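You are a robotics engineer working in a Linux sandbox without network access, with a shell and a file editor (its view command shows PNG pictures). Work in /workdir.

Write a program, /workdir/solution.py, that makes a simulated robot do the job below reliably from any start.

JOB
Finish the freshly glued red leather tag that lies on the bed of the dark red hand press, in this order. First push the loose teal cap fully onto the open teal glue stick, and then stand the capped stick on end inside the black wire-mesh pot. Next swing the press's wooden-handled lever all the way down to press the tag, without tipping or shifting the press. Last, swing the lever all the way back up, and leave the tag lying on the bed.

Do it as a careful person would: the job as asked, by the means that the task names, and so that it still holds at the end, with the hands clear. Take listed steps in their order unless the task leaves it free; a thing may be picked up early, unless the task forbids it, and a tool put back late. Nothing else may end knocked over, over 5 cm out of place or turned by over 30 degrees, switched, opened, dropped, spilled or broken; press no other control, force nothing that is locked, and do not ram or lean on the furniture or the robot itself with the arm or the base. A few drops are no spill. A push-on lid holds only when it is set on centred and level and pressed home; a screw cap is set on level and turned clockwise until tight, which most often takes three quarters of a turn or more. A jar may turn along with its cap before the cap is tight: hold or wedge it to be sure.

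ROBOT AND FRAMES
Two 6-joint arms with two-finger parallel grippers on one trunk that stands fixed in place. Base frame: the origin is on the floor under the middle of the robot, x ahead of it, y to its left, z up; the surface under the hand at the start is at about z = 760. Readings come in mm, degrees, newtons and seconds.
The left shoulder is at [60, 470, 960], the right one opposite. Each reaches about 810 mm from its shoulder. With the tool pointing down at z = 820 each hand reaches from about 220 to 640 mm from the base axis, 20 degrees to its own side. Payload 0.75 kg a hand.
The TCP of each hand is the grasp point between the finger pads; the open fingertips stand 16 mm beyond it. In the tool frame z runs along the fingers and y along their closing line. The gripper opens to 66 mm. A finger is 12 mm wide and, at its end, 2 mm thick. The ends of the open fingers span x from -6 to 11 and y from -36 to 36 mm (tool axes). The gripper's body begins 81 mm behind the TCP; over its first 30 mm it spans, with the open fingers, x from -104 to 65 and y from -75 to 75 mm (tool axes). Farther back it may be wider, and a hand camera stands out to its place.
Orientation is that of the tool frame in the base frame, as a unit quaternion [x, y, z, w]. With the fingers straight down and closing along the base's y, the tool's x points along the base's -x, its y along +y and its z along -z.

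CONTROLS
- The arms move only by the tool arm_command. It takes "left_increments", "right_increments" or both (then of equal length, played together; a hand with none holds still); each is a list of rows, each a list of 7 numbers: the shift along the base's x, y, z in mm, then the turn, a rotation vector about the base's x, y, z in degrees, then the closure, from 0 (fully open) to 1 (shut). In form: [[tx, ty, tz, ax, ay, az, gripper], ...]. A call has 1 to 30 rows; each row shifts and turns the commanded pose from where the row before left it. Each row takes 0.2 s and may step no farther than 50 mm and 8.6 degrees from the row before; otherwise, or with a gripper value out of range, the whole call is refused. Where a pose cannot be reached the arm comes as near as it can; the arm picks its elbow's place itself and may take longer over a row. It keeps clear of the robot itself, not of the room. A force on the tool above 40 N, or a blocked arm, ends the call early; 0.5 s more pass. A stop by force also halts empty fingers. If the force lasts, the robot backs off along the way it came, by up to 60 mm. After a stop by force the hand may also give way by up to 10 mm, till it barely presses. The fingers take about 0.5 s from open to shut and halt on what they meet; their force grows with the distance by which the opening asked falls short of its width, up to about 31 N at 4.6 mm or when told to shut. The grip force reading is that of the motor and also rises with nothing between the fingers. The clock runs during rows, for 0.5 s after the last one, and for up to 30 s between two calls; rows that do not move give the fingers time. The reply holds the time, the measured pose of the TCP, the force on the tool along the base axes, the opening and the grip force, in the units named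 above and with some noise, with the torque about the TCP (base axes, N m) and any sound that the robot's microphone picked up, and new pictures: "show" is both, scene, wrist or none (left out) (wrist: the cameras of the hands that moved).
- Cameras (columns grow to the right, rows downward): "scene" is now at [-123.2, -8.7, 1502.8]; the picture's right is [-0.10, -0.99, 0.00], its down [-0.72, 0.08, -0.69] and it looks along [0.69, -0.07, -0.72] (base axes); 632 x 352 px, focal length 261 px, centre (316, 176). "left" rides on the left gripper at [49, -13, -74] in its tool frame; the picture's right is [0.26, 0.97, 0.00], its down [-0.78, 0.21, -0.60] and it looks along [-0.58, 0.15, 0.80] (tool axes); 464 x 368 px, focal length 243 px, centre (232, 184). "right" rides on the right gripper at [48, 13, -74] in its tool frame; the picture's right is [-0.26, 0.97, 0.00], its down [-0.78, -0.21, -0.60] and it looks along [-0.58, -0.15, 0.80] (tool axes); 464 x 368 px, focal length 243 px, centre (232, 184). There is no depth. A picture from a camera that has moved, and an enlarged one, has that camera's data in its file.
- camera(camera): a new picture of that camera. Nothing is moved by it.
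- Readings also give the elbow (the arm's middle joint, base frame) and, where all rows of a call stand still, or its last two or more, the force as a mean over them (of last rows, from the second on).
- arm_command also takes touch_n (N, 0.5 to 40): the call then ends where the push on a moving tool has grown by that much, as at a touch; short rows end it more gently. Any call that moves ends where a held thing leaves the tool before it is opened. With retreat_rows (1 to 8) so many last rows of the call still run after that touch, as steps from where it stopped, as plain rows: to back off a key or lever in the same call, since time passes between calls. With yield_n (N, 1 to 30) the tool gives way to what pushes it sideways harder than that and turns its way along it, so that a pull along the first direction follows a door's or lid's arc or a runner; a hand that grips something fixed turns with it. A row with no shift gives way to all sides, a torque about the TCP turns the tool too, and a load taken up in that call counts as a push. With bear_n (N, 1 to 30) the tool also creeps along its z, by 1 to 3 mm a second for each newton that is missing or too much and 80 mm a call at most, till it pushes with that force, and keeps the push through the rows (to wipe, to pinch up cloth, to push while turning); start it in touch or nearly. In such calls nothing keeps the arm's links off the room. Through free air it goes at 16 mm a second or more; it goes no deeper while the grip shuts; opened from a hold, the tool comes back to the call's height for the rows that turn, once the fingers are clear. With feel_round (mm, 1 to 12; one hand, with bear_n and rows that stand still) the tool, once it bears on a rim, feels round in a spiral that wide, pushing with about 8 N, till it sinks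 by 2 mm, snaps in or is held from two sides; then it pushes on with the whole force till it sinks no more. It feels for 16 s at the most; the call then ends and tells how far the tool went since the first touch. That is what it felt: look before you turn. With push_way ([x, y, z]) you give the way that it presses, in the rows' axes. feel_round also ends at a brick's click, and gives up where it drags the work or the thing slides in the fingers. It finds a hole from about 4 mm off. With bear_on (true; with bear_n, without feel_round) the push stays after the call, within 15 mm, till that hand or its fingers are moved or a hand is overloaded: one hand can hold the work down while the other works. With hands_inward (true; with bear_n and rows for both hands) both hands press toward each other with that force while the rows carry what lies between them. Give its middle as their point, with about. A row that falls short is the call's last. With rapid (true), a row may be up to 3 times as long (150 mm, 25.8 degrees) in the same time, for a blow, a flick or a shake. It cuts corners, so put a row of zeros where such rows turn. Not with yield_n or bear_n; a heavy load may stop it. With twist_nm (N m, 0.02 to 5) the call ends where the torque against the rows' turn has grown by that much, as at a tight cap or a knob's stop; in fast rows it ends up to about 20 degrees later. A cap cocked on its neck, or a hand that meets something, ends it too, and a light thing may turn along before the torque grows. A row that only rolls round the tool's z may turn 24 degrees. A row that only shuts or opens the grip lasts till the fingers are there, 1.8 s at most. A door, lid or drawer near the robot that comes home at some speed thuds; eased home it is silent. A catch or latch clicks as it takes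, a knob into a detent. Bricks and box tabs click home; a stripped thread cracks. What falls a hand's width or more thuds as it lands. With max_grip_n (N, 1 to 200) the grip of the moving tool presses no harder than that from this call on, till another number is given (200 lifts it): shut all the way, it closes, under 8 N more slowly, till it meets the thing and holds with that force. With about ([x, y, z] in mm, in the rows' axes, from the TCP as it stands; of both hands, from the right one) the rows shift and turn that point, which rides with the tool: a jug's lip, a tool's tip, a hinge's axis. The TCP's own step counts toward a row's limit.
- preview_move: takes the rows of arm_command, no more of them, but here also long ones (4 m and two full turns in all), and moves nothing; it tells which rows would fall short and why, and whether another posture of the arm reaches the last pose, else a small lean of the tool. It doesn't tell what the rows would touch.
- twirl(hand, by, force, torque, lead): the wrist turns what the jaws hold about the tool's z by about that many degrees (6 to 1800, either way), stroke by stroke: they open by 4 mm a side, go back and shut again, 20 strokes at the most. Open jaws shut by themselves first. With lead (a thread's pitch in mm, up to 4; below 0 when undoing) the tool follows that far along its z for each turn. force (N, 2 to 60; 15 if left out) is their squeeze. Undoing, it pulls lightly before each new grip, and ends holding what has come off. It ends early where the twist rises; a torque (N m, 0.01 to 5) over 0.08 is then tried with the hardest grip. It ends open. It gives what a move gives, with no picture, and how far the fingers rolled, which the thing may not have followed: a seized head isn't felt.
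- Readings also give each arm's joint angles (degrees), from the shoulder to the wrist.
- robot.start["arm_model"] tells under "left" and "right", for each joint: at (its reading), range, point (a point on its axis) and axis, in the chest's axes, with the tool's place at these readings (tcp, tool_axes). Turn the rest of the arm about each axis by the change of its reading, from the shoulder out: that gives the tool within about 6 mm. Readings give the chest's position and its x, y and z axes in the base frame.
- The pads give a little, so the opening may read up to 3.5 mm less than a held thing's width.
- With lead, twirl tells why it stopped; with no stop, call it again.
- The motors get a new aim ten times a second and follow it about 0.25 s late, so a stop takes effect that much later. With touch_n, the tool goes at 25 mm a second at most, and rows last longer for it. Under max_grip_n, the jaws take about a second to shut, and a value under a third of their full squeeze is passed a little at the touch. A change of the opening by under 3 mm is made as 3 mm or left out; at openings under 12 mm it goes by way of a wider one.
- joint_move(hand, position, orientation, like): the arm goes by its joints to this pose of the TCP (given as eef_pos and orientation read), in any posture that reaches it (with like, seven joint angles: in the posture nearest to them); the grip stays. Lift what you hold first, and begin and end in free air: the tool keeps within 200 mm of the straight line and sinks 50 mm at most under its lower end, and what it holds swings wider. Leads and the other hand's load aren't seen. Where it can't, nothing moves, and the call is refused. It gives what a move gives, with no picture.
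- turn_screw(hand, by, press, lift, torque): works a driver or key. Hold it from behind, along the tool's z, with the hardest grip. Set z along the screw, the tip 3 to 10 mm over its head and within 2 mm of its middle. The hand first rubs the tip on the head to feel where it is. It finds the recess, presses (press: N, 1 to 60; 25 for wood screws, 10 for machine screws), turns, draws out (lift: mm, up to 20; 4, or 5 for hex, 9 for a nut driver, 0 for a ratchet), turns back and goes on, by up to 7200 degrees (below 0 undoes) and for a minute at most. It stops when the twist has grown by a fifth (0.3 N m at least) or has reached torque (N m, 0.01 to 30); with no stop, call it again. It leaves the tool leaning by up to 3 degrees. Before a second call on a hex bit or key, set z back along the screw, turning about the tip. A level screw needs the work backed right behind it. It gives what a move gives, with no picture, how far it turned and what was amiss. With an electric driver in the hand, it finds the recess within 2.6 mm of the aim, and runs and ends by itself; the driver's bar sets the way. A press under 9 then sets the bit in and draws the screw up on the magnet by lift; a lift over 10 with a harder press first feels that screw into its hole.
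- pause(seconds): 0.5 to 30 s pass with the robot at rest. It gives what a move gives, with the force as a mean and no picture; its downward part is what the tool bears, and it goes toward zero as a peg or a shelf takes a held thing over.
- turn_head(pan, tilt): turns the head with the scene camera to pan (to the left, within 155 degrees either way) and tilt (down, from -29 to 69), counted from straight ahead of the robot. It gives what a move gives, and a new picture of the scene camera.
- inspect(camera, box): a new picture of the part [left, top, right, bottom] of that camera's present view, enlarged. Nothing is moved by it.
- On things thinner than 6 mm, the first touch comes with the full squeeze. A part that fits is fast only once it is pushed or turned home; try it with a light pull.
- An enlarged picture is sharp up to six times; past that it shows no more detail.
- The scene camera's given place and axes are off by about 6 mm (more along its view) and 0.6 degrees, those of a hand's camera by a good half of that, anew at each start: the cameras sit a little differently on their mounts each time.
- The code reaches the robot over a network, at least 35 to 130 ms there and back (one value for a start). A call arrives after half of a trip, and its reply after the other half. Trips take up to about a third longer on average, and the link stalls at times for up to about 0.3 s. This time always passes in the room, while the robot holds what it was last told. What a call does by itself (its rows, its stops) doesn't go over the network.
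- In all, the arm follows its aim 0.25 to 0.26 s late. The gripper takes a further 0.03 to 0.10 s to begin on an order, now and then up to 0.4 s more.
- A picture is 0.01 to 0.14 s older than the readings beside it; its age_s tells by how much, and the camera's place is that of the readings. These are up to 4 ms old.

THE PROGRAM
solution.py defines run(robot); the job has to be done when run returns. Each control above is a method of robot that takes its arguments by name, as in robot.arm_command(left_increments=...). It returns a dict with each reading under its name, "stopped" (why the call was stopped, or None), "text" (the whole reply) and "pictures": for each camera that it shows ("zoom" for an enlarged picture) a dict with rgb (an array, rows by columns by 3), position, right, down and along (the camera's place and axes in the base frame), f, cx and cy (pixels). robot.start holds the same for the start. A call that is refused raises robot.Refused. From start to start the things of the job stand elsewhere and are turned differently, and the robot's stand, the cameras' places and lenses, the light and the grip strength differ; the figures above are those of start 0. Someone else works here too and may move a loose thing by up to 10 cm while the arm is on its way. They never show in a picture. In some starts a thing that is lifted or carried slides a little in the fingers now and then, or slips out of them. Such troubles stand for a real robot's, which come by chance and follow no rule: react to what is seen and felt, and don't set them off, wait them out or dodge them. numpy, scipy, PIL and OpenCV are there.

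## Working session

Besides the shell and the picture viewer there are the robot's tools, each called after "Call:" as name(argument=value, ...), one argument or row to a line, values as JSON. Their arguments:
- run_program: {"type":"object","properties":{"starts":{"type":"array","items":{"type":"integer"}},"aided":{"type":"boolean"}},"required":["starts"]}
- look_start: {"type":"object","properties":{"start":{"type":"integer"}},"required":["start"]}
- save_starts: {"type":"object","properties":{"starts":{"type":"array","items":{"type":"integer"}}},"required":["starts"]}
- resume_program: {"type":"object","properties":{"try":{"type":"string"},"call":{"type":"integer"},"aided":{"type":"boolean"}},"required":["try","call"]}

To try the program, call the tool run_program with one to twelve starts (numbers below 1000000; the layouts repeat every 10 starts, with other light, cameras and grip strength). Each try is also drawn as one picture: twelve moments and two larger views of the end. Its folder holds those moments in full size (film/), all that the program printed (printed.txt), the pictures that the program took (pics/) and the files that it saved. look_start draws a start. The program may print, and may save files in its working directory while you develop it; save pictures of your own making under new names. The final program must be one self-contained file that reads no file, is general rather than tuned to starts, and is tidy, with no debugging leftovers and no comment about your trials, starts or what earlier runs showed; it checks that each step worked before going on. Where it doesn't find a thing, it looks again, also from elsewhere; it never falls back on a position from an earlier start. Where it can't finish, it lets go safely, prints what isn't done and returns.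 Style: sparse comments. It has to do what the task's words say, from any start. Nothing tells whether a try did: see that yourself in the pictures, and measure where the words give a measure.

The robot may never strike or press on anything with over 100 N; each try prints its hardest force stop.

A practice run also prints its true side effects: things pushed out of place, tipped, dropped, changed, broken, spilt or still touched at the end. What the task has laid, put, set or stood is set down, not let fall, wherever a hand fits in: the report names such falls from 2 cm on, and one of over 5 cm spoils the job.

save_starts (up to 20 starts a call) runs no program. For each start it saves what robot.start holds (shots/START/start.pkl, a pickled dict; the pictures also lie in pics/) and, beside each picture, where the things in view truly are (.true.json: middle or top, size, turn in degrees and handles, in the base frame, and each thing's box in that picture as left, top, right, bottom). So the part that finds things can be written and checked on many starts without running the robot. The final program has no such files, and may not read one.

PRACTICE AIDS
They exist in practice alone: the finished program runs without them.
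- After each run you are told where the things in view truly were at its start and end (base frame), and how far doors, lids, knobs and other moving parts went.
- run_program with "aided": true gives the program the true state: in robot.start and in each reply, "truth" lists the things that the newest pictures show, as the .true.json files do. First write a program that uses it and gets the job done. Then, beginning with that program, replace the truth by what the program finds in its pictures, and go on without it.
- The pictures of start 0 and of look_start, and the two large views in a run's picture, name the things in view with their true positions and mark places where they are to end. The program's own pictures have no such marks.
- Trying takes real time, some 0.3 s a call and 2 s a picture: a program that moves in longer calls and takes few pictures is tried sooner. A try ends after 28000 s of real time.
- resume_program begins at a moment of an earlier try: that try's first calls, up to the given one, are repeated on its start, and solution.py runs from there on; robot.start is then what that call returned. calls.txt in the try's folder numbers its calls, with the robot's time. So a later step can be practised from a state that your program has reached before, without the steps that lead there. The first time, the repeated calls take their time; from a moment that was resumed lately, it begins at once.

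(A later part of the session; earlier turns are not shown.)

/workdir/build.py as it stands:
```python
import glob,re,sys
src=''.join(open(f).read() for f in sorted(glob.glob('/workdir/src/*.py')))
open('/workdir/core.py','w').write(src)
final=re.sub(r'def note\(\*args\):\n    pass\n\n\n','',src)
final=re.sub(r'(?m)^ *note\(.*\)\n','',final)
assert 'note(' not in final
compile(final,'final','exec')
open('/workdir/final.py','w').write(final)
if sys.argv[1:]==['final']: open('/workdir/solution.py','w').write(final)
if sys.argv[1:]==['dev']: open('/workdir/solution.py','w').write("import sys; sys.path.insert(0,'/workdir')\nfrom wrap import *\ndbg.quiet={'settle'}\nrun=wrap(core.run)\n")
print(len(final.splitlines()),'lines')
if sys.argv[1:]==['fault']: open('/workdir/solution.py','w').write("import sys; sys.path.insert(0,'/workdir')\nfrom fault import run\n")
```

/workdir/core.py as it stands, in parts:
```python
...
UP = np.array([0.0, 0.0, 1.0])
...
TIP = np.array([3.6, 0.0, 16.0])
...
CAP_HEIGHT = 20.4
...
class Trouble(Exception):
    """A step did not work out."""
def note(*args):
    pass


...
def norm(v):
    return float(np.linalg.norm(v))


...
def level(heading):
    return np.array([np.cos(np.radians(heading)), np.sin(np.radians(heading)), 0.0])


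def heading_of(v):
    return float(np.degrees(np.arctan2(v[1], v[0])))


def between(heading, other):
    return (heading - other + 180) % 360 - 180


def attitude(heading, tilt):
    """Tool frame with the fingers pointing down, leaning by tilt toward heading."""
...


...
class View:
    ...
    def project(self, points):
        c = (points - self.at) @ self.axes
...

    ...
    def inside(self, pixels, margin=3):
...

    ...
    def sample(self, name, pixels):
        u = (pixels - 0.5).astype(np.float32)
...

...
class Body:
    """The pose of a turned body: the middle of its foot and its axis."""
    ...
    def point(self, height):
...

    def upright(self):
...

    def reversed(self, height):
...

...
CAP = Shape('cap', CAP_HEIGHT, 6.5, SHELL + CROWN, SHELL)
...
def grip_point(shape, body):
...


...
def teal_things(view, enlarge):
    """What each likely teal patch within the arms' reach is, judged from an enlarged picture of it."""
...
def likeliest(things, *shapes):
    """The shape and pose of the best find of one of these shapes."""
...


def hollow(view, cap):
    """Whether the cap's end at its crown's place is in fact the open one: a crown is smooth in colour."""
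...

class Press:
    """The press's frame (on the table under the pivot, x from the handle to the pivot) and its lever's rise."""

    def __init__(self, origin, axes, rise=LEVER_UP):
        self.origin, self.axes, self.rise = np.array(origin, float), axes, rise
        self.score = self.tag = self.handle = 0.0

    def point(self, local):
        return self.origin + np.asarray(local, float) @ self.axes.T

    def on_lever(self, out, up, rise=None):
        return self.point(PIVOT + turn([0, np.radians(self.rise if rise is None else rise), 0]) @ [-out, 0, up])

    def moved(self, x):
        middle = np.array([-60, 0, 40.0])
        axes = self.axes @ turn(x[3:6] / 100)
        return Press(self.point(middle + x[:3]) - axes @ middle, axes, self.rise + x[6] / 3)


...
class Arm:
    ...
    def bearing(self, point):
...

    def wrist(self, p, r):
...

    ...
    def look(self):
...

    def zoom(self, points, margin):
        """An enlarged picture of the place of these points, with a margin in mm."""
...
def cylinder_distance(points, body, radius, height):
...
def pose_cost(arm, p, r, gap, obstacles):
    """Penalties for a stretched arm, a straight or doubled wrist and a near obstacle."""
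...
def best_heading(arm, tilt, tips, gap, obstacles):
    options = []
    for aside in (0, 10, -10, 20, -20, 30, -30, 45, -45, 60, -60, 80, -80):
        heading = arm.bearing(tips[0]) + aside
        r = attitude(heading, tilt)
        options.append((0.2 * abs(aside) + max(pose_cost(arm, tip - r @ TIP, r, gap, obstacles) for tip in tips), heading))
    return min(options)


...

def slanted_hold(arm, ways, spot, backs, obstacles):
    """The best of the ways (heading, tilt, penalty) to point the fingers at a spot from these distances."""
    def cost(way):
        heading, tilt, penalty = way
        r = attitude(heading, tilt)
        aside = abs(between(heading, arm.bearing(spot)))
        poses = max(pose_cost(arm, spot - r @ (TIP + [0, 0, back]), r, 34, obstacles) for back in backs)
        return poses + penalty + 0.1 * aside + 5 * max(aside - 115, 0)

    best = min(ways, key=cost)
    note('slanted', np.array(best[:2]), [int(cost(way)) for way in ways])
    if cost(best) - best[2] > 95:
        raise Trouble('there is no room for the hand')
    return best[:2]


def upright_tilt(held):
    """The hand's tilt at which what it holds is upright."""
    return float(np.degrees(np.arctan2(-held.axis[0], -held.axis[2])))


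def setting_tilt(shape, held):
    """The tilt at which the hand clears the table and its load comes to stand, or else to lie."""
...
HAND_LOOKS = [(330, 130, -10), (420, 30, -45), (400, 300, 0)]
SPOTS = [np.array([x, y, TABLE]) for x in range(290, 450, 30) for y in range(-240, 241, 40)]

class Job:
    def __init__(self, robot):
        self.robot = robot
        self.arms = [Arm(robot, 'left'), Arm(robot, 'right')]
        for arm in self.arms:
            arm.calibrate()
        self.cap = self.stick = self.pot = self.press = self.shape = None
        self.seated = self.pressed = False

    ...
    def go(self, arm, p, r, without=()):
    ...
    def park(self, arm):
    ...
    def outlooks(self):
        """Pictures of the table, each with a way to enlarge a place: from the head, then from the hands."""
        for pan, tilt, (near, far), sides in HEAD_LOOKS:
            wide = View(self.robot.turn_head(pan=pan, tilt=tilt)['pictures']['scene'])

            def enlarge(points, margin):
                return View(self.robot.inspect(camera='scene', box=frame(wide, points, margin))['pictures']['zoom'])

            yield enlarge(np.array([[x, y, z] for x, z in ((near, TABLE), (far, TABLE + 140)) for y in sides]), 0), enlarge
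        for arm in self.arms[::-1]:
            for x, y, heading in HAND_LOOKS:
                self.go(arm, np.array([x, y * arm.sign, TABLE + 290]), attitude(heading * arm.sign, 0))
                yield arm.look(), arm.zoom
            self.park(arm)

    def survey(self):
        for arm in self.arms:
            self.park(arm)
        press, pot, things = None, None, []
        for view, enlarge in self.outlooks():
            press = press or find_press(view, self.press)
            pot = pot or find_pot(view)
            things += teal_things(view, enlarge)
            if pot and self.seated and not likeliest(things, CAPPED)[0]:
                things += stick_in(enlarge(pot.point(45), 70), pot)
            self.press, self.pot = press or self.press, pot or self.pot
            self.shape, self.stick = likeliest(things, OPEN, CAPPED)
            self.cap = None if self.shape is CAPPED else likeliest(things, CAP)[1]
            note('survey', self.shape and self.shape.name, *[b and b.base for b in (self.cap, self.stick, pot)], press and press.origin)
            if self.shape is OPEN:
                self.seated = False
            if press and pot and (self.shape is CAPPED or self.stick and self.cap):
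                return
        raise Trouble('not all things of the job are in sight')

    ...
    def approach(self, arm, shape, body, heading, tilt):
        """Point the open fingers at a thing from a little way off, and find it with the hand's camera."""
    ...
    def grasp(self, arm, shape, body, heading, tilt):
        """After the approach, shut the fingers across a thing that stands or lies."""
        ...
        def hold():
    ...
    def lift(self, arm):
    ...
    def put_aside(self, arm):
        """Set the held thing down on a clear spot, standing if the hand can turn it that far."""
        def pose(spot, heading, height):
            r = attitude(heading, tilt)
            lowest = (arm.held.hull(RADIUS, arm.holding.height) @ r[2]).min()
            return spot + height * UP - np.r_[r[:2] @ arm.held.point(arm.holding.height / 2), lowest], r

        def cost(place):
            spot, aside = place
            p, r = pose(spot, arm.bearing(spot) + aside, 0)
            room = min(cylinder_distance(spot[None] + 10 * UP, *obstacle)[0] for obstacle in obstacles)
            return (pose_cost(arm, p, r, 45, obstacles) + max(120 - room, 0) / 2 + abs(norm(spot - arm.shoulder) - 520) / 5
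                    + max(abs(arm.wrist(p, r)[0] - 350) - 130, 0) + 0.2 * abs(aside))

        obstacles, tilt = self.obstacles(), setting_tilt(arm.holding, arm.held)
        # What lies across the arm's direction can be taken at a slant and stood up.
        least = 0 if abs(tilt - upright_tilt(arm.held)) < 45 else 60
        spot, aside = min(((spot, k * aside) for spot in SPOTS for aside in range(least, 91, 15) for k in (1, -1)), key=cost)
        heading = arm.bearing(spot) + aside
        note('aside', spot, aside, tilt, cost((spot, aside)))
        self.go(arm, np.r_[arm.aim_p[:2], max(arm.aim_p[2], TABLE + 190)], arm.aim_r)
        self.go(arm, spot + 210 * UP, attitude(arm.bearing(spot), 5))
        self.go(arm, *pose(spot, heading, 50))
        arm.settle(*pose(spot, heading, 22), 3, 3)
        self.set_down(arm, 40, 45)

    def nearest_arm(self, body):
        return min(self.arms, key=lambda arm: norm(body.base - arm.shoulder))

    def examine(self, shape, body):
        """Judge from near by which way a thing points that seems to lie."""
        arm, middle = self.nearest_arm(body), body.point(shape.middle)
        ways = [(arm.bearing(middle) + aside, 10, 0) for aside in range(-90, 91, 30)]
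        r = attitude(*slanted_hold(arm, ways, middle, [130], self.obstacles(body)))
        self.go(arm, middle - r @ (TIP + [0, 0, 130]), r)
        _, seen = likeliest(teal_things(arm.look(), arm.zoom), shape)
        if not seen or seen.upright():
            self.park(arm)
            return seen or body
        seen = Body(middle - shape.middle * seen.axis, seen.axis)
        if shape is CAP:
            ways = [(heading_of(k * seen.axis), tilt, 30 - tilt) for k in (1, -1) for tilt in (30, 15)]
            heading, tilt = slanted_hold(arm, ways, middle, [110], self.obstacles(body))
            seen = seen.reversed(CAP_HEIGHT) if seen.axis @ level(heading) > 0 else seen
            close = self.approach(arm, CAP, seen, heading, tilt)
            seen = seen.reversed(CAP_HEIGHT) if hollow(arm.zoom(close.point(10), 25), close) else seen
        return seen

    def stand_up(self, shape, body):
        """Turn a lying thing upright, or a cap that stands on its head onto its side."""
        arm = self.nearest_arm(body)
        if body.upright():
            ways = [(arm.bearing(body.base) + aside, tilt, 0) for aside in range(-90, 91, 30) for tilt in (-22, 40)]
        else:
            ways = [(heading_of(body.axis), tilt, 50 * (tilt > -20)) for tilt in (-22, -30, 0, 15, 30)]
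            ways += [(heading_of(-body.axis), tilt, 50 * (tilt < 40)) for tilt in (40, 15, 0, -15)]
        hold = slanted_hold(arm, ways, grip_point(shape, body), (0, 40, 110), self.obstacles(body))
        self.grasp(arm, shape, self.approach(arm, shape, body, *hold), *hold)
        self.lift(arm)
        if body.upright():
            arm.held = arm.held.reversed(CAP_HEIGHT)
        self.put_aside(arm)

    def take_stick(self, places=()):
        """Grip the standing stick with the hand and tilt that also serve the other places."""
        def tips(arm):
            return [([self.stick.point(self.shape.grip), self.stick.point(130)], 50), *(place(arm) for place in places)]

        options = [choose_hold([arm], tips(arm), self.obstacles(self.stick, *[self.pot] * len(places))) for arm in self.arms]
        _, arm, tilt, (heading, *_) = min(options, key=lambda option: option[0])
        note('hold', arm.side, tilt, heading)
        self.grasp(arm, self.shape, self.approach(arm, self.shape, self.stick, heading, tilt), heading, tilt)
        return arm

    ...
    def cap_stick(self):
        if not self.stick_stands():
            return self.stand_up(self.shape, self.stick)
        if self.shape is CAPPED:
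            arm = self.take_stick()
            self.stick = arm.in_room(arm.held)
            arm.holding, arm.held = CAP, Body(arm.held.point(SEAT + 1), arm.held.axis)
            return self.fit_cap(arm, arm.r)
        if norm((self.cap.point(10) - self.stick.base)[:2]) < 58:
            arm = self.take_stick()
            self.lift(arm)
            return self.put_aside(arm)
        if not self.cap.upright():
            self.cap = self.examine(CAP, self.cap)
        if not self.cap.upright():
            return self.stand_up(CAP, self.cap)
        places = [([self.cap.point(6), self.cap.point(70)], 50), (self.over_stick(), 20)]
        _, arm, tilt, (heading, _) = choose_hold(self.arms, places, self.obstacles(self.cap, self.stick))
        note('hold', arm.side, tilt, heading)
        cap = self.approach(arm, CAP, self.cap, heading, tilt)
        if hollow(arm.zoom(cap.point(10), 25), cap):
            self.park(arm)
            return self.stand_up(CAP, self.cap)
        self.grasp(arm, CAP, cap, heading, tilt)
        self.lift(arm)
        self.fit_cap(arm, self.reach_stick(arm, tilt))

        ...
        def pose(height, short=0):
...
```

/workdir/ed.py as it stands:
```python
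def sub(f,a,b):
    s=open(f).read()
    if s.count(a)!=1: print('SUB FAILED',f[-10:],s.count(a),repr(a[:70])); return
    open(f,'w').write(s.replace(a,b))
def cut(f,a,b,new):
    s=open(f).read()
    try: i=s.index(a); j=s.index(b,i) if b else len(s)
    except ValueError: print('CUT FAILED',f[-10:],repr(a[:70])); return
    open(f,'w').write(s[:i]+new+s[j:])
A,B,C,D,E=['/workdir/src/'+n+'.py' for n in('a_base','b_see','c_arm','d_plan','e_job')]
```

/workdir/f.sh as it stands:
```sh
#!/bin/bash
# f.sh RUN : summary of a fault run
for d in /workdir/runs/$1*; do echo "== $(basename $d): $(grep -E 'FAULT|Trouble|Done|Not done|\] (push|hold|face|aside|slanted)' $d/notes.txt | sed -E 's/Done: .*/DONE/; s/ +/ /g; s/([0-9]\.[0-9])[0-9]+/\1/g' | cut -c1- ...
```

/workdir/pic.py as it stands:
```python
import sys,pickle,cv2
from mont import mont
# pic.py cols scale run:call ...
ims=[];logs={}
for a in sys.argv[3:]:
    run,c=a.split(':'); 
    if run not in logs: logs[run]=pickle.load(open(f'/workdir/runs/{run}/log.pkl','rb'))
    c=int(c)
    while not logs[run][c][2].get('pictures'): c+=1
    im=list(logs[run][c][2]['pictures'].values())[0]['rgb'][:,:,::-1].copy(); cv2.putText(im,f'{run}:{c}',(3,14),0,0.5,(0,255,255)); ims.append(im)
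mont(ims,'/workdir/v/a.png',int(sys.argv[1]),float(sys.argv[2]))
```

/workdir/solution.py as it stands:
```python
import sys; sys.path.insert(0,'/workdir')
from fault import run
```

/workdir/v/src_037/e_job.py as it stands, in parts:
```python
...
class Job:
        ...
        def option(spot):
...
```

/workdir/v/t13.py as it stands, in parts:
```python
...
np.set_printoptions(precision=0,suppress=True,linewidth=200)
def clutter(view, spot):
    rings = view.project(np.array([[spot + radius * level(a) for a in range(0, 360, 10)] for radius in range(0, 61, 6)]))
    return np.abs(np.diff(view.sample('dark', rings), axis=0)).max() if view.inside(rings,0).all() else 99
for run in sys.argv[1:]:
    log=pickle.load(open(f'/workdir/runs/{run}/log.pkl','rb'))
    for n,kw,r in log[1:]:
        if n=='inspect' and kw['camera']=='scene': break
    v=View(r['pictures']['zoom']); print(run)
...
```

```bash
cd /workdir && cat > v/e2.py <<'E'
from ed import *
cut(D,"def slanted_hold(","def upright_tilt(",'''def hold_cost(arm, heading, tilt, spot, backs, obstacles):
    """The cost of pointing the fingers at a spot from these distances."""
    r = attitude(heading, tilt)
    aside = abs(between(heading, arm.bearing(spot)))
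    poses = max(pose_cost(arm, spot - r @ (TIP + [0, 0, back]), r, 34, obstacles) for back in backs)
    return poses + 0.1 * aside + 5 * max(aside - 115, 0)


def slanted_hold(arms, ways, *place):
    """The arm, heading and tilt that serve a place best, out of ways that are a heading, a tilt and a penalty."""
    options = [(hold_cost(arm, heading, tilt, *place), penalty, arm, heading, tilt) for arm in arms for heading, tilt, penalty in ways]
    cost, _, *hold = min(options, key=lambda option: option[0] + option[1] + 1000 * (option[0] > 95))
    note('slanted', hold[0].side, np.array(hold[1:]), int(cost))
    if cost > 95:
        raise Trouble('there is no room for the hand')
    return hold


def raising_holds(body):
    """Headings and tilts from which the hand can turn a lying thing upright."""
    return [(heading_of(body.axis), -22), (heading_of(body.axis), -30), (heading_of(-body.axis), 40)]


''')
sub(B,"class Press:",'''def clutter(view, spot):
    """The sharpest change of brightness on the table round a spot."""
    rings = view.project(np.array([[spot + radius * level(a) for a in range(0, 360, 10)] for radius in range(0, 55, 6)]))
    return float(np.abs(np.diff(view.sample('dark', rings), axis=0)).max()) if view.inside(rings, 0).all() else 60.0


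class Press:''')
sub(E,"for x in range(290, 450, 30) for y in range(-240, 241, 40)]","for x in range(320, 450, 20) for y in range(-280, 281, 35)]")
sub(E,"        self.cap = self.stick = self.pot = self.press = self.shape = None\n","        self.cap = self.stick = self.pot = self.press = self.shape = self.overview = None\n")
sub(E,"""        press, pot, things = None, None, []
        for view, enlarge in self.outlooks():
""","""        press, pot, things, self.overview = None, None, [], None
        for view, enlarge in self.outlooks():
            self.overview = self.overview or view
""")
sub(E,"""        r = attitude(heading, tilt)
        arm.closure = 0.25 if""","""        r = attitude(heading, tilt)
        self.park(self.arms[arm is self.arms[0]])
        arm.closure = 0.25 if""")
cut(E,"        def cost(place):","        self.go(arm, np.r_[arm.aim_p[:2]",'''        def cost(place):
            spot, aside = place
            p, r = pose(spot, arm.bearing(spot) + aside, 0)
            body = Body(p + r @ arm.held.base, r @ arm.held.axis)
            later = 0 if body.axis[2] > 0.7 else min(hold_cost(hand, *hold, grip_point(arm.holding, body), (0, 110), obstacles)
                                                     for hand in self.arms for hold in raising_holds(body))
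            return (pose_cost(arm, p, r, 45, obstacles) + later + crowding(spot) + abs(norm(spot - arm.shoulder) - 520) / 5
                    + max(abs(arm.wrist(p, r)[0] - 350) - 130, 0) + 0.2 * abs(aside))

        def crowding(spot):
            room = min(cylinder_distance(spot[None] + 10 * UP, *obstacle)[0] for obstacle in obstacles)
            return max(120 - room, 0) / 2 + 5 * max(clutter(self.overview, spot) - 8, 0)

        obstacles, tilt = self.obstacles(), setting_tilt(arm.holding, arm.held)
        spots = sorted(SPOTS, key=lambda spot: crowding(spot) + abs(norm(spot - arm.shoulder) - 520) / 5)[:20]
        spot, aside = min(((spot, aside) for spot in spots for aside in range(-90, 91, 15)), key=cost)
        heading = arm.bearing(spot) + aside
        note('aside', spot, aside, tilt, cost((spot, aside)))
''')
cut(E,"    def nearest_arm(self","    def take_stick(",'''    def examine(self, shape, body):
        """Judge from near by which way a thing points that seems to lie."""
        middle, obstacles = body.point(shape.middle), self.obstacles(body)
        arm, *hold = slanted_hold(self.arms, [(heading, 10, 0) for heading in range(-150, 151, 30)], middle, [130], obstacles)
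        self.go(arm, middle - attitude(*hold) @ (TIP + [0, 0, 130]), attitude(*hold))
        _, seen = likeliest(teal_things(arm.look(), arm.zoom), shape)
        if not seen or seen.upright():
            return seen or body
        seen = Body(middle - shape.middle * seen.axis, seen.axis)
        if shape is CAP:
            ways = [(heading_of(k * seen.axis), tilt, 30 - tilt) for k in (1, -1) for tilt in (30, 15)]
            arm, heading, tilt = slanted_hold(self.arms, ways, middle, [110], obstacles)
            seen = seen.reversed(CAP_HEIGHT) if seen.axis @ level(heading) > 0 else seen
            close = self.approach(arm, CAP, seen, heading, tilt)
            seen = seen.reversed(CAP_HEIGHT) if hollow(arm.zoom(close.point(10), 25), close) else seen
        return seen

    def stand_up(self, shape, body):
        """Turn a lying thing upright, or else lay it where that can be done; a cap on its head is laid on its side."""
        if body.upright():
            ways = [(heading, tilt, 0) for heading in range(-150, 151, 30) for tilt in (-22, 40)]
        else:
            ways = [(*hold, 0) for hold in raising_holds(body)]
            ways += [(heading_of(k * body.axis), tilt, 70) for k in (1, -1) for tilt in (0, 15, 30)]
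        arm, *hold = slanted_hold(self.arms, ways, grip_point(shape, body), (0, 40, 110), self.obstacles(body))
        self.grasp(arm, shape, self.approach(arm, shape, body, *hold), *hold)
        self.lift(arm)
        if body.upright():
            arm.held = arm.held.reversed(CAP_HEIGHT)
        self.put_aside(arm)

''')
sub(E,"""            self.park(arm)
            return self.stand_up(CAP, self.cap)""","""            return self.stand_up(CAP, self.cap)""")
E
python3 v/e2.py && python3 build.py fault && cat > v/faults.json <<'E'
{"215":[["drop","capped stick",2,0.3,[0,0,0,30,10,0]]],
 "230":[["drop","capped stick",2,0.5,[0,0,0,-30,10,0]]],
 "231":[["drop","capped stick",2,0.7,[0,0,0,10,30,0]]],
 "237":[["drop","capped stick",2,0.5,[0,0,0,20,-20,0]]],
 "234":[["drop","cap",3,1.0,[0,0,0,0,0,0]]],
 "239":[["drop","cap",5,1.0,[0,0,0,0,0,0]]]
}
E
```

```text
1488 lines
```

Call:
run_program(
  starts=[215,230,231,237,234,239],
)

```text
start 215: the program ran to its end; ended at 348 s after 275 calls; force stops 0; side effects: none; picture: runs/039_start215/film.png
truly, at the start (base frame, mm): glue stick middle [356.0, 16.0, 797.0], turned -97.0 degrees; tool pot middle [534.0, 11.0, 809.0], turned 151.0 degrees; press lever middle [541.0, 150.0, 902.0], turned to -48.0 degrees (shut -48.0, open 1.0); glue cap middle [480.0, -100.0, 770.0], turned -90.0 degrees; red leather blank middle [548.0, 150.0, 791.0], turned -90.0 degrees; embossing press middle [517.0, 150.0, 792.0], turned -90.0 degrees; torn envelope middle [597.0, -140.0, 782.0], turned -90.0 degrees
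truly, at the end (base frame, mm): glue stick middle [549.0, -3.0, 801.0], turned -46.0 degrees; tool pot middle [534.0, 11.0, 809.0], turned 151.0 degrees; press lever middle [541.0, 150.0, 902.0], turned to -48.0 degrees (shut -48.0, open 1.0); microfibre cloth middle [437.0, 533.0, 763.0], its own corners [[315.0, 659.0, 763.0], [310.0, 420.0, 764.0], [552.0, 413.0, 763.0], [556.0, 652.0, 763.0]], 100% lying open
truly, parts that move: press lever turns from -48 (shut) to 1 (open) degrees: -48 at the start, -48 to 0.3 on the way, -48 at the end; teal setter grip slides from 0 (shut) to 40 (open) mm: -0 at the start, -0 to -0 on the way, -0 at the end; red setter grip slides from 0 (shut) to 40 (open) mm: -0 at the start, -0 to -0 on the way, -0 at the end; organiser lid turns from 0 (shut) to 144 (open) degrees: 144.1 at the start, 144.1 to 144.1 on the way, 144.1 at the end

start 230: the program ran to its end; ended at 253 s after 211 calls; force stops 0; side effects: none; picture: runs/039_start230/film.png
truly, at the start (base frame, mm): glue stick middle [470.0, -64.0, 797.0], turned 147.0 degrees; tool pot middle [571.0, -29.0, 809.0], turned 40.0 degrees; press lever middle [491.0, 100.0, 902.0], turned to -48.0 degrees (shut -48.0, open 1.0); glue cap middle [430.0, -150.0, 770.0], turned -90.0 degrees; red leather blank middle [498.0, 100.0, 791.0], turned -90.0 degrees; embossing press middle [467.0, 100.0, 792.0], turned -90.0 degrees; torn envelope middle [547.0, -190.0, 782.0], turned -90.0 degrees
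truly, at the end (base frame, mm): glue stick middle [582.0, -15.0, 801.0], turned 170.0 degrees; tool pot middle [567.0, -28.0, 809.0], turned 40.0 degrees; press lever middle [491.0, 100.0, 902.0], turned to -48.0 degrees (shut -48.0, open 1.0); microfibre cloth middle [387.0, 483.0, 763.0], its own corners [[265.0, 609.0, 763.0], [260.0, 370.0, 764.0], [502.0, 363.0, 763.0], [506.0, 601.0, 763.0]], 100% lying open; purple gem jar middle [542.0, -247.0, 782.0], turned -90.0 degrees; gold star snap box middle [557.0, -355.0, 773.0], turned -91.0 degrees
truly, parts that move: press lever turns from -48 (shut) to 1 (open) degrees: -48 at the start, -48 to 0.3 on the way, -48 at the end; organiser lid turns from 0 (shut) to 144 (open) degrees: 144.1 at the start, 144.1 to 144.1 on the way, 144.1 at the end; teal setter grip slides from 0 (shut) to 40 (open) mm: -0 at the start, -0 to -0 on the way, -0 at the end

start 231: the program ran to its end; ended at 360 s after 276 calls; force stops 0; side effects: none; picture: runs/039_start231/film.png
truly, at the start (base frame, mm): glue stick middle [336.0, -11.0, 797.0], turned -54.0 degrees; tool pot middle [524.0, -69.0, 809.0], turned -160.0 degrees; press lever middle [491.0, 100.0, 902.0], turned to -48.0 degrees (shut -48.0, open 1.0); glue cap middle [430.0, -150.0, 770.0], turned -90.0 degrees; red leather blank middle [498.0, 100.0, 791.0], turned -90.0 degrees; embossing press middle [467.0, 100.0, 792.0], turned -90.0 degrees; torn envelope middle [547.0, -190.0, 782.0], turned -90.0 degrees; purple gem jar middle [542.0, -247.0, 782.0], turned -90.0 degrees; topaz gem jar middle [562.0, -247.0, 782.0], turned -90.0 degrees
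truly, at the end (base frame, mm): glue stick middle [543.0, -75.0, 801.0], turned -105.0 degrees; tool pot middle [522.0, -65.0, 809.0], turned -159.0 degrees; press lever middle [491.0, 100.0, 902.0], turned to -48.0 degrees (shut -48.0, open 1.0); microfibre cloth middle [387.0, 483.0, 763.0], its own corners [[265.0, 609.0, 763.0], [260.0, 370.0, 764.0], [502.0, 363.0, 763.0], [506.0, 601.0, 763.0]], 100% lying open; eyelet pot lid middle [549.0, -411.0, 788.0], turned -90.0 degrees; purple gem jar middle [542.0, -247.0, 782.0], turned -90.0 degrees; gold star snap box middle [557.0, -355.0, 773.0], turned -91.0 degrees; ribbon slide middle [557.0, -302.0, 763.0], turned -90.0 degrees; topaz gem jar middle [562.0, -247.0, 782.0], turned -90.0 degrees; torn envelope middle [547.0, -190.0, 782.0], turned -90.0 degrees
truly, parts that move: press lever turns from -48 (shut) to 1 (open) degrees: -48 at the start, -48 to 0.3 on the way, -48 at the end; red setter grip slides from 0 (shut) to 40 (open) mm: -0 at the start, -0 to -0 on the way, -0 at the end; teal setter grip slides from 0 (shut) to 40 (open) mm: -0 at the start, -0 to -0 on the way, -0 at the end

start 237: the program ran to its end; ended at 348 s after 290 calls; force stops 0; side effects: none; picture: runs/039_start237/film.png
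truly, at the start (base frame, mm): glue stick middle [309.0, -57.0, 797.0], turned -66.0 degrees; tool pot middle [649.0, 154.0, 809.0], turned -123.0 degrees; press lever middle [491.0, 200.0, 902.0], turned to -48.0 degrees (shut -48.0, open 1.0); red leather blank middle [498.0, 200.0, 791.0], turned -90.0 degrees; glue cap middle [430.0, -50.0, 770.0], turned -90.0 degrees; embossing press middle [467.0, 200.0, 792.0], turned -90.0 degrees; torn envelope middle [547.0, -90.0, 782.0], turned -90.0 degrees; purple gem jar middle [542.0, -147.0, 782.0], turned -90.0 degrees; topaz gem jar middle [562.0, -147.0, 782.0], turned -90.0 degrees; amber gem jar middle [582.0, -147.0, 782.0], turned -90.0 degrees; gilding wax lid middle [600.0, 430.0, 778.0], turned -90.0 degrees; ribbon slide middle [557.0, -202.0, 763.0], turned -90.0 degrees
truly, at the end (base frame, mm): glue stick middle [668.0, 143.0, 801.0], turned 25.0 degrees; tool pot middle [649.0, 154.0, 809.0], turned -123.0 degrees; press lever middle [491.0, 200.0, 902.0], turned to -48.0 degrees (shut -48.0, open 1.0); red leather blank middle [498.0, 200.0, 791.0], turned -90.0 degrees; embossing press middle [467.0, 200.0, 792.0], turned -90.0 degrees; eyelet pot lid middle [549.0, -311.0, 788.0], turned -90.0 degrees; microfibre cloth middle [387.0, 583.0, 763.0], its own corners [[265.0, 709.0, 763.0], [260.0, 470.0, 764.0], [502.0, 463.0, 763.0], [506.0, 702.0, 763.0]], 100% lying open; gold star snap box middle [557.0, -255.0, 773.0], turned -91.0 degrees
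truly, parts that move: press lever turns from -48 (shut) to 1 (open) degrees: -48 at the start, -48 to 0.3 on the way, -48 at the end; teal setter grip slides from 0 (shut) to 40 (open) mm: -0 at the start, -0 to -0 on the way, -0 at the end; red setter grip slides from 0 (shut) to 40 (open) mm: -0 at the start, -0 to -0 on the way, -0 at the end

start 234: the program ran to its end; ended at 167 s after 123 calls; force stops 0; side effects: none; picture: runs/039_start234/film.png
truly, at the start (base frame, mm): glue stick middle [372.0, -107.0, 797.0], turned -122.0 degrees; tool pot middle [509.0, -94.0, 809.0], turned 0.0 degrees; press lever middle [491.0, 50.0, 902.0], turned to -48.0 degrees (shut -48.0, open 1.0); glue cap middle [430.0, -200.0, 770.0], turned -90.0 degrees; torn envelope middle [547.0, -240.0, 782.0], turned -90.0 degrees; purple gem jar middle [542.0, -297.0, 782.0], turned -90.0 degrees; brad box middle [549.0, -238.0, 767.0], turned -90.0 degrees; topaz gem jar middle [562.0, -297.0, 782.0], turned -90.0 degrees; amber gem jar middle [582.0, -297.0, 782.0], turned -90.0 degrees; red leather blank middle [498.0, 50.0, 791.0], turned -90.0 degrees; ribbon slide middle [557.0, -352.0, 763.0], turned -90.0 degrees; mauve gem jar middle [602.0, -297.0, 782.0], turned -90.0 degrees; embossing press middle [467.0, 50.0, 792.0], turned -90.0 degrees; gold star snap box middle [557.0, -405.0, 773.0], turned -91.0 degrees; bead organiser middle [601.0, -350.0, 787.0], turned -90.0 degrees; rose gem jar middle [622.0, -297.0, 782.0], turned -90.0 degrees
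truly, at the end (base frame, mm): glue stick middle [372.0, -107.0, 797.0], turned -122.0 degrees; tool pot middle [509.0, -94.0, 809.0], turned 0.0 degrees; press lever middle [491.0, 50.0, 902.0], turned to -48.0 degrees (shut -48.0, open 1.0); microfibre cloth middle [387.0, 433.0, 763.0], its own corners [[265.0, 559.0, 763.0], [260.0, 320.0, 764.0], [502.0, 313.0, 763.0], [506.0, 552.0, 763.0]], 100% lying open; purple gem jar middle [542.0, -297.0, 782.0], turned -90.0 degrees; torn envelope middle [547.0, -240.0, 782.0], turned -90.0 degrees; topaz gem jar middle [562.0, -297.0, 782.0], turned -90.0 degrees; gold star snap box middle [557.0, -405.0, 773.0], turned -91.0 degrees; ribbon slide middle [557.0, -352.0, 763.0], turned -90.0 degrees; brad box middle [549.0, -238.0, 767.0], turned -90.0 degrees
truly, parts that move: press lever turns from -48 (shut) to 1 (open) degrees: -48 at the start, -48 to -48 on the way, -48 at the end; teal setter grip slides from 0 (shut) to 40 (open) mm: -0 at the start, -0 to -0 on the way, -0 at the end; red setter grip slides from 0 (shut) to 40 (open) mm: -0 at the start, -0 to -0 on the way, -0 at the end

start 239: the program ran to its end; ended at 203 s after 157 calls; force stops 0; side effects: none; picture: runs/039_start239/film.png
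truly, at the start (base frame, mm): glue stick middle [417.0, -35.0, 797.0], turned 123.0 degrees; tool pot middle [582.0, -33.0, 809.0], turned -3.0 degrees; press lever middle [491.0, 100.0, 902.0], turned to -48.0 degrees (shut -48.0, open 1.0); red leather blank middle [498.0, 100.0, 791.0], turned -90.0 degrees; embossing press middle [467.0, 100.0, 792.0], turned -90.0 degrees; glue cap middle [430.0, -150.0, 770.0], turned -90.0 degrees; torn envelope middle [547.0, -190.0, 782.0], turned -90.0 degrees; purple gem jar middle [542.0, -247.0, 782.0], turned -90.0 degrees
truly, at the end (base frame, mm): glue stick middle [442.0, -167.0, 797.0], turned 113.0 degrees; tool pot middle [582.0, -33.0, 809.0], turned -3.0 degrees; press lever middle [491.0, 100.0, 902.0], turned to -48.0 degrees (shut -48.0, open 1.0); microfibre cloth middle [387.0, 483.0, 763.0], its own corners [[265.0, 609.0, 763.0], [260.0, 370.0, 764.0], [502.0, 363.0, 763.0], [506.0, 602.0, 763.0]], 100% lying open; eyelet pot lid middle [549.0, -411.0, 788.0], turned -90.0 degrees; purple gem jar middle [542.0, -247.0, 782.0], turned -90.0 degrees; gold star snap box middle [557.0, -355.0, 773.0], turned -91.0 degrees; ribbon slide middle [557.0, -302.0, 763.0], turned -90.0 degrees; topaz gem jar middle [562.0, -247.0, 782.0], turned -90.0 degrees
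truly, parts that move: press lever turns from -48 (shut) to 1 (open) degrees: -48 at the start, -48 to -48 on the way, -48 at the end; teal setter grip slides from 0 (shut) to 40 (open) mm: -0 at the start, -0 to -0 on the way, -0 at the end
```

```bash
cd /workdir && ./f.sh 039 60; for s in 234 239; do echo == $s; grep -v "twist\|route\|blob\|advance" runs/039_start$s/notes.txt | cut -c1-170 | sed -n 12,70p; done
```

```text
== 039_start215: [8] hold right 12 41.8|[12] face 0.7 33.8|[50] push 12 ['snap']|[60] hold left 30 -58.2|FAULT drop ['drop', 'capped stick', 2, 0.3, [0, 0, 0, 30, 10|Trouble: the left arm was stopped.|[86] slanted left [-60 10] 0|[89] slanted right [103.6 40. ] 4|[107] aside [ 440. -175. 760.] 75 -53.8 15.2|[131] hold right 35 18.8|Trouble: the pot is not where it was seen.|[163] aside [ 380. -105. 760.] -15 34.9 4.0|[189] hold left 30 -62.5|DONE|
== 039_start230: [8] hold right 12 41.5|[12] face 0.3 30.0|[48] push 12 ['snap']|[58] hold right 40 35.2|FAULT drop ['drop', 'capped stick', 2, 0.5, [0, 0, 0, -30, 1|Trouble: the right arm was stopped.|[85] slanted right [60 10] 0|[88] slanted right [70.4 30. ] 1|[108] aside [320. -70. 760.] 30 30.1 10.2|Trouble: the right arm was stopped.|[115] hold right 40 33.0|DONE|
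== 039_start231: [8] hold right 12 31.4|[12] face 0.7 32.4|[57] push 12 ['snap']|[67] hold right 24 59.7|FAULT drop ['drop', 'capped stick', 2, 0.7, [0, 0, 0, 10, 30|Trouble: the right arm was stopped.|[93] slanted left [-60 10] 0|[96] slanted left [-14.3 30. ] 4|[113] aside [420. 280. 760.] 30 27.2 22.0|[137] slanted left [-30 10] 0|[140] slanted left [ 3.2 -22. ] 2|[155] aside [440. 210. 760.] -60 66.0 42.2|[180] hold left 46 -64.8|DONE|
== 039_start234: [8] hold right 12 36.7|[12] face 0.8 31.2|FAULT drop ['drop', 'cap', 3, 1.0, [0, 0, 0, 0, 0, 0]] [381.|Trouble: the right arm was stopped.|[39] hold right 18 3.6|[45] face 12.7 36.5|[45] slanted left [-30 40] 64|Trouble: the cap is not where it was seen.|[62] hold right 18 3.6|[67] face 12.8 36.3|[67] slanted left [-30 40] 64|Trouble: the cap is not where it was seen.|[87] hold right 18 3.6|[92] face 12.6 36.5|[92] slanted left [-30 40] 63|Trouble: the cap is not where it was seen.|Not done: the cap is not on the glue stick; the glue stick d|
== 039_start237: [8] hold right 12 49.0|[12] face 1.0 28.3|[48] push 12 ['snap']|[58] hold left 35 -64.1|FAULT drop ['drop', 'capped stick', 2, 0.5, [0, 0, 0, 20, -2|Trouble: the left arm was stopped.|[85] slanted right [60 10] 0|[88] slanted right [51.4 15. ] 0|[101] aside [ 440. -175. 760.] -30 15.4 9.4|[125] slanted right [30 10] 0|[129] slanted right [ 7.2 40. ] 3|Trouble: the right arm was stopped.|[149] slanted right [30 10] 0|[152] slanted right [10.6 40. ] 5|[177] aside [320. -70. 760.] 60 -47.2 12.5|[200] hold left 35 -63.8|DONE|
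== 039_start239: [8] hold right 12 41.2|[12] face 0.2 29.3|FAULT drop ['drop', 'cap', 5, 1.0, [0, 0, 0, 0, 0, 0]] [419.|Trouble: the right arm was stopped.|[43] hold right 12 50.8|[62] aside [ 440. -175. 760.] 0 11.6 0.1|[88] slanted right [60 10] 2|[91] slanted right [11.3 30. ] 3|Trouble: the cap is not where it was seen.|[101] slanted right [60 10] 2|[104] slanted right [11.0 30. ] 3|[109] face 43.9 46.1|[109] slanted right [11.0 15. ] 3|Trouble: the cap is not where it was seen.|[131] slanted right [60 10] 2|[134] slanted right [11.3 30. ] 3|Trouble: the cap is not where it was seen.|[144] slanted right [60 10] 2|[147] slanted right [11.2 30. ] 3|Trouble: the cap is not where it was seen.|Not done: the cap is not on the glue stick; the glue stick d|
== 234
[15] grasp 50 [ 1.16 -0.06 49.88]
[17] track cap [ 431.44 -205.33  760.13] [0.1  0.02] [1.   0.94 1.   0.83]
[17] grasp 20 [ 0.74  1.11 19.65]
[22] track cap [ 431.45 -205.08  759.75] [ 0.01 -0.04] [1. 1. 1. 1.]
[22] grasp 0 [ 0.33  0.85 -0.52]
[23] gap 18.5
[25] track cap [ 430.92 -207.08  796.57] [-0.08  0.16] [0.56 1.   1.   1.  ]
[27] track cap [342.2  -87.72 875.53] [1.83 1.13] [0.56 1.   1.   1.  ]
[29] track open stick [ 377.4  -112.32  761.49] [-1.09 -0.66] [0.9 1.  1.  1.  0.5 0.8]
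FAULT drop ['drop', 'cap', 3, 1.0, [0, 0, 0, 0, 0, 0]] [381.2, -114.5, 878.9]
[33] stopped FAKE: held thing left the tool
Trouble: the right arm was stopped.
[37] press [551.74  50.51 749.15] [-0.26  0.46 -0.4 ] 48.01 0.86 1.0 1.0
[37] pot [497.52 -92.22 763.62] [1. 1. 1.]
[38] identify [('cap', 0.69, 1), ('cap', 0.5, 0), ('cap', 0.35, 0), ('open stick', 0.83, 1)]
[39] identify [('cap', 0.87, 1), ('cap', 0.71, 0), ('cap', 0.52, 0), ('open stick', 0.15, 1)]
[39] survey open stick [442.62 -34.47 760.  ] [ 364.18 -104.92  760.  ] [500.93 -92.36 760.  ] [541.91  49.83 760.  ]
[39] hold right 18 3.69
[42] track cap [451.9  -48.62 765.03] [-0.66  2.42] [0.54 0.72 0.5  0.61]
[43] track cap [ 377.57 -119.2   777.43] [-0.3   1.19] [1.   0.06 1.   0.22]
[44] track cap [452.03 -48.73 764.78] [-0.57  2.46] [0.54 0.78 0.61 0.61]
[45] face 12.75 36.51
[45] slanted left [-30  40] 64
[49] track cap [449.92 -32.84 761.88] [-0.61 -0.46] [0.54 0.83 0.56 0.72]
[51] track cap [450.24 -34.35 760.97] [-0.98  2.21] [0.25 0.83 0.44 0.78]
[51] grasp 50 [-1.52 -1.54 50.1 ]
[53] track cap [450.34 -33.06 759.67] [ 0.14 -0.29] [0.25 0.83 0.33 0.83]
[55] track cap [450.54 -33.15 759.61] [ 0.13 -0.31] [0.29 0.83 0.28 0.78]
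[56] track cap [450.28 -32.98 759.76] [-0.05 -0.26] [0.29 1.   0.28 0.94]
Trouble: the cap is not where it was seen.
[60] press [551.67  50.52 749.26] [-0.26  0.45 -0.39] 48.02 0.88 1.0 1.0
[60] pot [497.51 -92.24 763.62] [1. 1. 1.]
[61] identify [('cap', 0.66, 1), ('cap', 0.52, 0), ('cap', 0.37, 0), ('open stick', 0.84, 1)]
[62] identify [('cap', 0.87, 1), ('cap', 0.72, 0), ('cap', 0.5, 0), ('open stick', 0.15, 1)]
[62] survey open stick [442.62 -34.47 760.  ] [ 364.18 -104.92  760.  ] [500.94 -92.37 760.  ] [541.94  49.84 760.  ]
[62] hold right 18 3.69
[65] track cap [450.59 -43.48 764.31] [ 0.06 -0.02] [0.5  0.72 0.44 0.61]
[66] track cap [450.68 -43.5  764.14] [ 0.06 -0.09] [0.54 0.83 0.61 0.61]
[67] face 12.87 36.37
[67] slanted left [-30  40] 64
[71] track cap [447.2  -29.54 758.53] [ 0.79 -2.07] [0.5  0.89 0.5  0.72]
[74] track cap [450.21 -34.12 760.72] [-0.06  0.02] [0.5  0.83 0.39 0.78]
[74] grasp 50 [ 1.05 -0.55 51.45]
[78] track cap [450.49 -34.65 760.37] [-0.63  1.83] [0.29 0.89 0.28 0.78]
[80] track cap [450.48 -34.56 760.43] [ 0.05 -0.06] [0.5  0.89 0.22 0.78]
[81] track cap [450.34 -34.19 760.67] [-0.65  1.89] [0.29 0.94 0.22 0.94]
Trouble: the cap is not where it was seen.
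[85] press [551.84  50.54 749.06] [-0.23  0.44 -0.39] 48.02 0.87 1.0 1.0
[85] pot [497.56 -92.25 763.57] [1. 1. 1.]
[86] identify [('cap', 0.69, 1), ('cap', 0.55, 0), ('cap', 0.35, 0), ('open stick', 0.83, 1)]
[87] identify [('cap', 0.9, 1), ('cap', 0.74, 0), ('cap', 0.47, 0), ('open stick', 0.14, 1)]
[87] survey open stick [442.62 -34.8  760.  ] [ 364.18 -104.92  760.  ] [500.93 -92.37 760.  ] [541.93  49.85 760.  ]
[87] hold right 18 3.67
[90] track cap [450.92 -43.73 764.51] [-0.06  0.04] [0.54 0.72 0.5  0.61]
[91] track cap [450.94 -43.96 764.38] [-0.04  0.01] [0.54 0.83 0.61 0.61]
[92] face 12.68 36.53
[92] slanted left [-30  40] 63
[96] track cap [448.76 -33.74 760.69] [ 0.07 -0.01] [0.5  0.83 0.44 0.72]
[97] track cap [448.26 -33.36 761.06] [ 0.07 -0.14] [0.54 0.89 0.61 0.72]
== 239
[14] grasp 50 [ 0.42  1.65 50.15]
[18] track cap [ 431.33 -154.54  758.94] [ 0.12 -0.08] [1.   1.   0.94 1.  ]
[18] grasp 20 [-1.77  0.46 19.41]
[22] track cap [ 431.39 -154.71  758.87] [ 0.01 -0.08] [0.88 1.   0.89 1.  ]
[22] grasp 0 [-0.57  0.13 -0.62]
[23] gap 18.7
[25] track cap [ 432.13 -156.29  792.89] [0.64 0.24] [0.28 0.81 1.   1.  ]
[27] track cap [395.71 -19.3  874.36] [2.48 1.42] [0.56 1.   1.   0.92]
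[29] track open stick [421.54 -38.73 759.41] [-1.25 -0.72] [0.93 1.   1.   0.88 1.   0.8 ]
[32] track cap [416.57 -41.21 856.12] [1.11 1.28] [0.56 1.   1.   1.  ]
[33] track open stick [418.71 -40.49 757.66] [ 0.29 -0.02] [0.93 1.   0.93 1.   0.67 0.  ]
FAULT drop ['drop', 'cap', 5, 1.0, [0, 0, 0, 0, 0, 0]] [419.3, -38.2, 862.5]
[37] stopped FAKE: held thing left the tool
Trouble: the right arm was stopped.
[41] press [560.1  101.55 747.35] [ 0.39  0.33 -0.14] 47.83 0.79 1.0 0.94
[41] pot [578.19 -32.08 760.12] [0.95 1.   0.88]
[42] identify [('cap', 0.52, 1), ('cap', 0.52, 0), ('cap', 0.35, 0), ('open stick', 0.92, 1)]
[43] identify [('cap', 0.67, 1), ('cap', 0.71, 0), ('cap', 0.69, 0), ('open stick', 0.13, 1)]
[43] survey open stick [433.8   -9.78 770.  ] [414.52 -34.02 760.  ] [578.3  -32.05 760.  ] [548.53  99.92 760.  ]
[43] hold right 12 50.89
[46] track open stick [418.83 -40.65 758.32] [-0.06 -0.06] [0.93 1.   1.   1.   0.33 1.  ]
[49] track open stick [419.21 -40.79 757.38] [0.15 0.02] [0.93 1.   0.93 1.   0.83 0.8 ]
[49] grasp 50 [-1.7   0.01 49.2 ]
[54] track open stick [419.29 -40.67 757.56] [-0.08 -0.03] [0.97 1.   0.93 0.88 1.   1.  ]
[54] grasp 20 [-0.67  0.45 18.99]
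[59] track open stick [419.44 -40.6  757.22] [-0.01 -0.05] [0.97 1.   0.93 1.   0.67 1.  ]
[59] grasp 0 [-0.98 -0.1   0.63]
[60] gap 18.3
[62] track open stick [419.73 -40.71 790.2 ] [ 0.18 -0.13] [0.69 1.   1.   0.88 0.   1.  ]
[62] aside [ 440. -175.  760.] 0 11.61 0.16
[86] press [560.3  101.64 747.01] [ 0.41  0.35 -0.13] 47.84 0.79 1.0 0.94
[86] pot [578.27 -32.09 760.04] [0.95 1.   0.88]
[87] identify [('cap', 0.64, 1), ('cap', 0.76, 0), ('cap', 0.68, 0), ('open stick', 0.19, 1)]
[88] identify [('cap', 0.51, 1), ('cap', 0.44, 0), ('cap', 0.48, 0), ('open stick', 0.9, 1), ('open stick', 0.13, 0)]
[88] survey open stick [433.8   -9.78 770.  ] [ 437.44 -164.53  760.  ] [578.3  -32.05 760.  ] [548.42  99.96 760.  ]
[88] slanted right [60 10] 2
[91] identify [('cap', 0.36, 1), ('cap', 0.85, 0), ('cap', 0.77, 0), ('open stick', -0.02, 1)]
[91] slanted right [11.37 30.  ] 3
[94] track cap [460.68 -17.04 770.63] [-56.29 -10.53] [0.54 0.44 0.67 0.78]
[95] track cap [460.68 -17.05 770.57] [-56.27 -10.64] [0.54 0.56 0.61 0.78]
Trouble: the cap is not where it was seen.
[99] press [560.36 101.65 747.03] [ 0.41  0.32 -0.13] 47.86 0.79 1.0 0.94
[99] pot [578.24 -32.08 760.06] [0.95 1.   0.88]
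[100] identify [('cap', 0.51, 1), ('cap', 0.75, 0), ('cap', 0.68, 0), ('open stick', 0.18, 1)]
[101] identify [('cap', 0.48, 1), ('cap', 0.43, 0), ('cap', 0.48, 0), ('open stick', 0.91, 1), ('open stick', 0.13, 0)]
[101] survey open stick [433.8  -10.09 770.  ] [ 437.44 -164.53  760.  ] [578.29 -32.05 760.  ] [548.5   99.97 760.  ]
[101] slanted right [60 10] 2
[104] identify [('cap', 0.35, 1), ('cap', 0.76, 0), ('cap', 0.75, 0), ('open stick', 0.0, 1)]
[104] slanted right [11.02 30.  ] 3
[107] track cap [460.57 -17.08 770.52] [-56.28 -10.55] [0.54 0.5  0.61 0.72]
[108] track cap [460.84 -17.1  770.32] [-56.28 -10.54] [0.54 0.56 0.67 0.78]
[109] face 43.98 46.11
[109] slanted right [11.02 15.  ] 3
[112] track cap [438.47 -20.02 770.72] [56.14 11.19] [0.5  0.89 1.   0.67]
[115] track cap [438.09 -18.84 769.07] [56.1  11.27] [0.5  0.67 1.   0.67]
[115] grasp 50 [-0.56  1.42 48.  ]
[118] track cap [437.81 -18.44 768.23] [56.   11.54] [0.54 0.67 1.   0.72]
[118] grasp 20 [-1.82  1.3  19.12]
[122] track cap [437.64 -17.9  768.02] [55.96 11.81] [0.29 0.   1.   0.67]
```

```bash
cd /workdir && grep -n "stopped" -B5 -A2 runs/039_start230/notes.txt runs/039_start237/notes.txt | cut -c1-210 | grep -v "twist\|route" | tail -32; ls runs/039_start234/dbg | head -70 | tr '\n' ' '; python3 pic.py 4 0.8 039_start234:39 039_start234:42 039_start234:49 039_start234:55 039_start239:94 039_start239:112 039_start239:118 039_start239:122
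```

```text
runs/039_start237/notes.txt-34-[40] rel 81.67 [ 0.5  -1.14] 1.76 0.89 0.96 [0.04 0.02] -3.8
runs/039_start237/notes.txt-36-[44] rel 79.63 [0.72 0.42] 1.82 0.89 0.98 [-0.03 -0.  ] 2.5
runs/039_start237/notes.txt-38-[46] rel 69.57 [-0.3  -1.26] 2.91 0.92 1.0 [ 0.11 -0.06] 1.2
runs/039_start237/notes.txt:39:[47] stopped stopped in row 3 (right hand): it sank and bears again, or is held from two sides; the commanded pose is now the measured one
runs/039_start237/notes.txt-40-[48] rel 58.49 [-0.15 -0.17] 1.7 0.93 0.98 [1.96 3.68] 7.89
runs/039_start237/notes.txt-41-[48] push 12 ['snap']
--
runs/039_start237/notes.txt-61-[73] grasp 0 [1.4  1.12 0.5 ]
runs/039_start237/notes.txt-62-[74] gap 18.9
runs/039_start237/notes.txt-63-[76] track capped stick [307.17 -54.83 788.71] [-0.35 -0.92] [0.97 1.   0.93 0.   0.8  1.   1.  ]
runs/039_start237/notes.txt-65-FAULT drop ['drop', 'capped stick', 2, 0.5, [0, 0, 0, 20, -20, 0]] [399.9, 30.7, 914.5]
runs/039_start237/notes.txt:66:[80] stopped FAKE: held thing left the tool
runs/039_start237/notes.txt:67:Trouble: the left arm was stopped.
runs/039_start237/notes.txt-69-[84] press [560.41 206.51 754.63] [ 0.79 -0.21 -0.68] 48.32 0.86 1.0 1.0
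--
runs/039_start237/notes.txt-116-[137] track capped stick [ 474.16 -166.67  765.74] [-56.73  -7.76] [0.9  1.   0.86 0.88 0.58 0.72 0.33]
runs/039_start237/notes.txt-117-[137] grasp 20 [-0.96 -2.32 17.53]
runs/039_start237/notes.txt-118-[142] track capped stick [ 475.07 -167.27  766.02] [-56.73  -7.8 ] [0.93 1.   0.64 0.75 0.58 0.72 0.61]
runs/039_start237/notes.txt-119-[142] grasp 0 [-1.41 -0.5  -0.13]
runs/039_start237/notes.txt-120-[143] gap 19.2
runs/039_start237/notes.txt:121:[144] stopped stopped in row 6 (right hand): the held thing left the tool; the commanded pose is now the measured one
runs/039_start237/notes.txt:122:Trouble: the right arm was stopped.
runs/039_start237/notes.txt-124-[148] press [560.57 206.56 754.51] [ 0.81 -0.25 -0.69] 48.36 0.87 1.0 1.0
--
runs/039_start237/notes.txt-217-[276] lever 7 8.99 -0.04 14.1 [ 3.26 -0.46  8.13]
runs/039_start237/notes.txt-218-[277] lever 1 2.52 0.13 14.1 [ 3.1  -0.35  8.49]
runs/039_start237/notes.txt-219-[278] lever -2 -0.35 -0.19 14.1 [ 1.72  1.45 10.13]
runs/039_start237/notes.txt-220-[279] lever -5 -0.52 -0.13 15.3 [ 2.79 -0.3  22.8 ]
runs/039_start237/notes.txt-221-[280] lever -8 -0.47 -0.2 15.3 [ 4.54  1.66 28.47]
runs/039_start237/notes.txt:222:[281] stopped stopped in row 6 (left hand): the held thing left the tool; the commanded pose is now the measured one
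runs/039_start237/notes.txt-223-[281] lever -0.47 -0.09 0.25 13.5 [ 2.6 -4.   5.1]
runs/039_start237/notes.txt-224-[282] lever 7 6.81 0.07 13.2 [-0.55  1.43 -6.87]
001_c006.png 002_c006.png 003_c007.png 004_c007.png 005_c007.png 006_c007.png 007_c008.png 008_c008.png 009_c008.png 010_c008.png 011_c011.png 012_c015.png 013_c017.png 014_c022.png 015_c025.png 016_c027.png 017_c029.png 018_c037.png 019_c037.png 020_c038.png 021_c038.png 022_c038.png 023_c038.png 024_c039.png 025_c039.png 026_c039.png 027_c039.png 028_c042.png 029_c042.png 030_c042.png 031_c042.png 032_c042.png 033_c043.png 034_c043.png 035_c043.png 036_c043.png 037_c043.png 038_c044.png 039_c044.png 040_c044.png 041_c044.png 042_c044.png 043_c049.png 044_c049.png 045_c049.png 046_c049.png 047_c049.png 048_c051.png 049_c051.png 050_c051.png 051_c051.png 052_c051.png 053_c053.png 054_c053.png 055_c053.png 056_c053.png 057_c053.png 058_c055.png 059_c055.png 060_c055.png 061_c055.png 062_c055.png 063_c056.png 064_c056.png 065_c056.png 066_c056.png 067_c056.png 068_c060.png 069_c060.png 070_c061.png 
```

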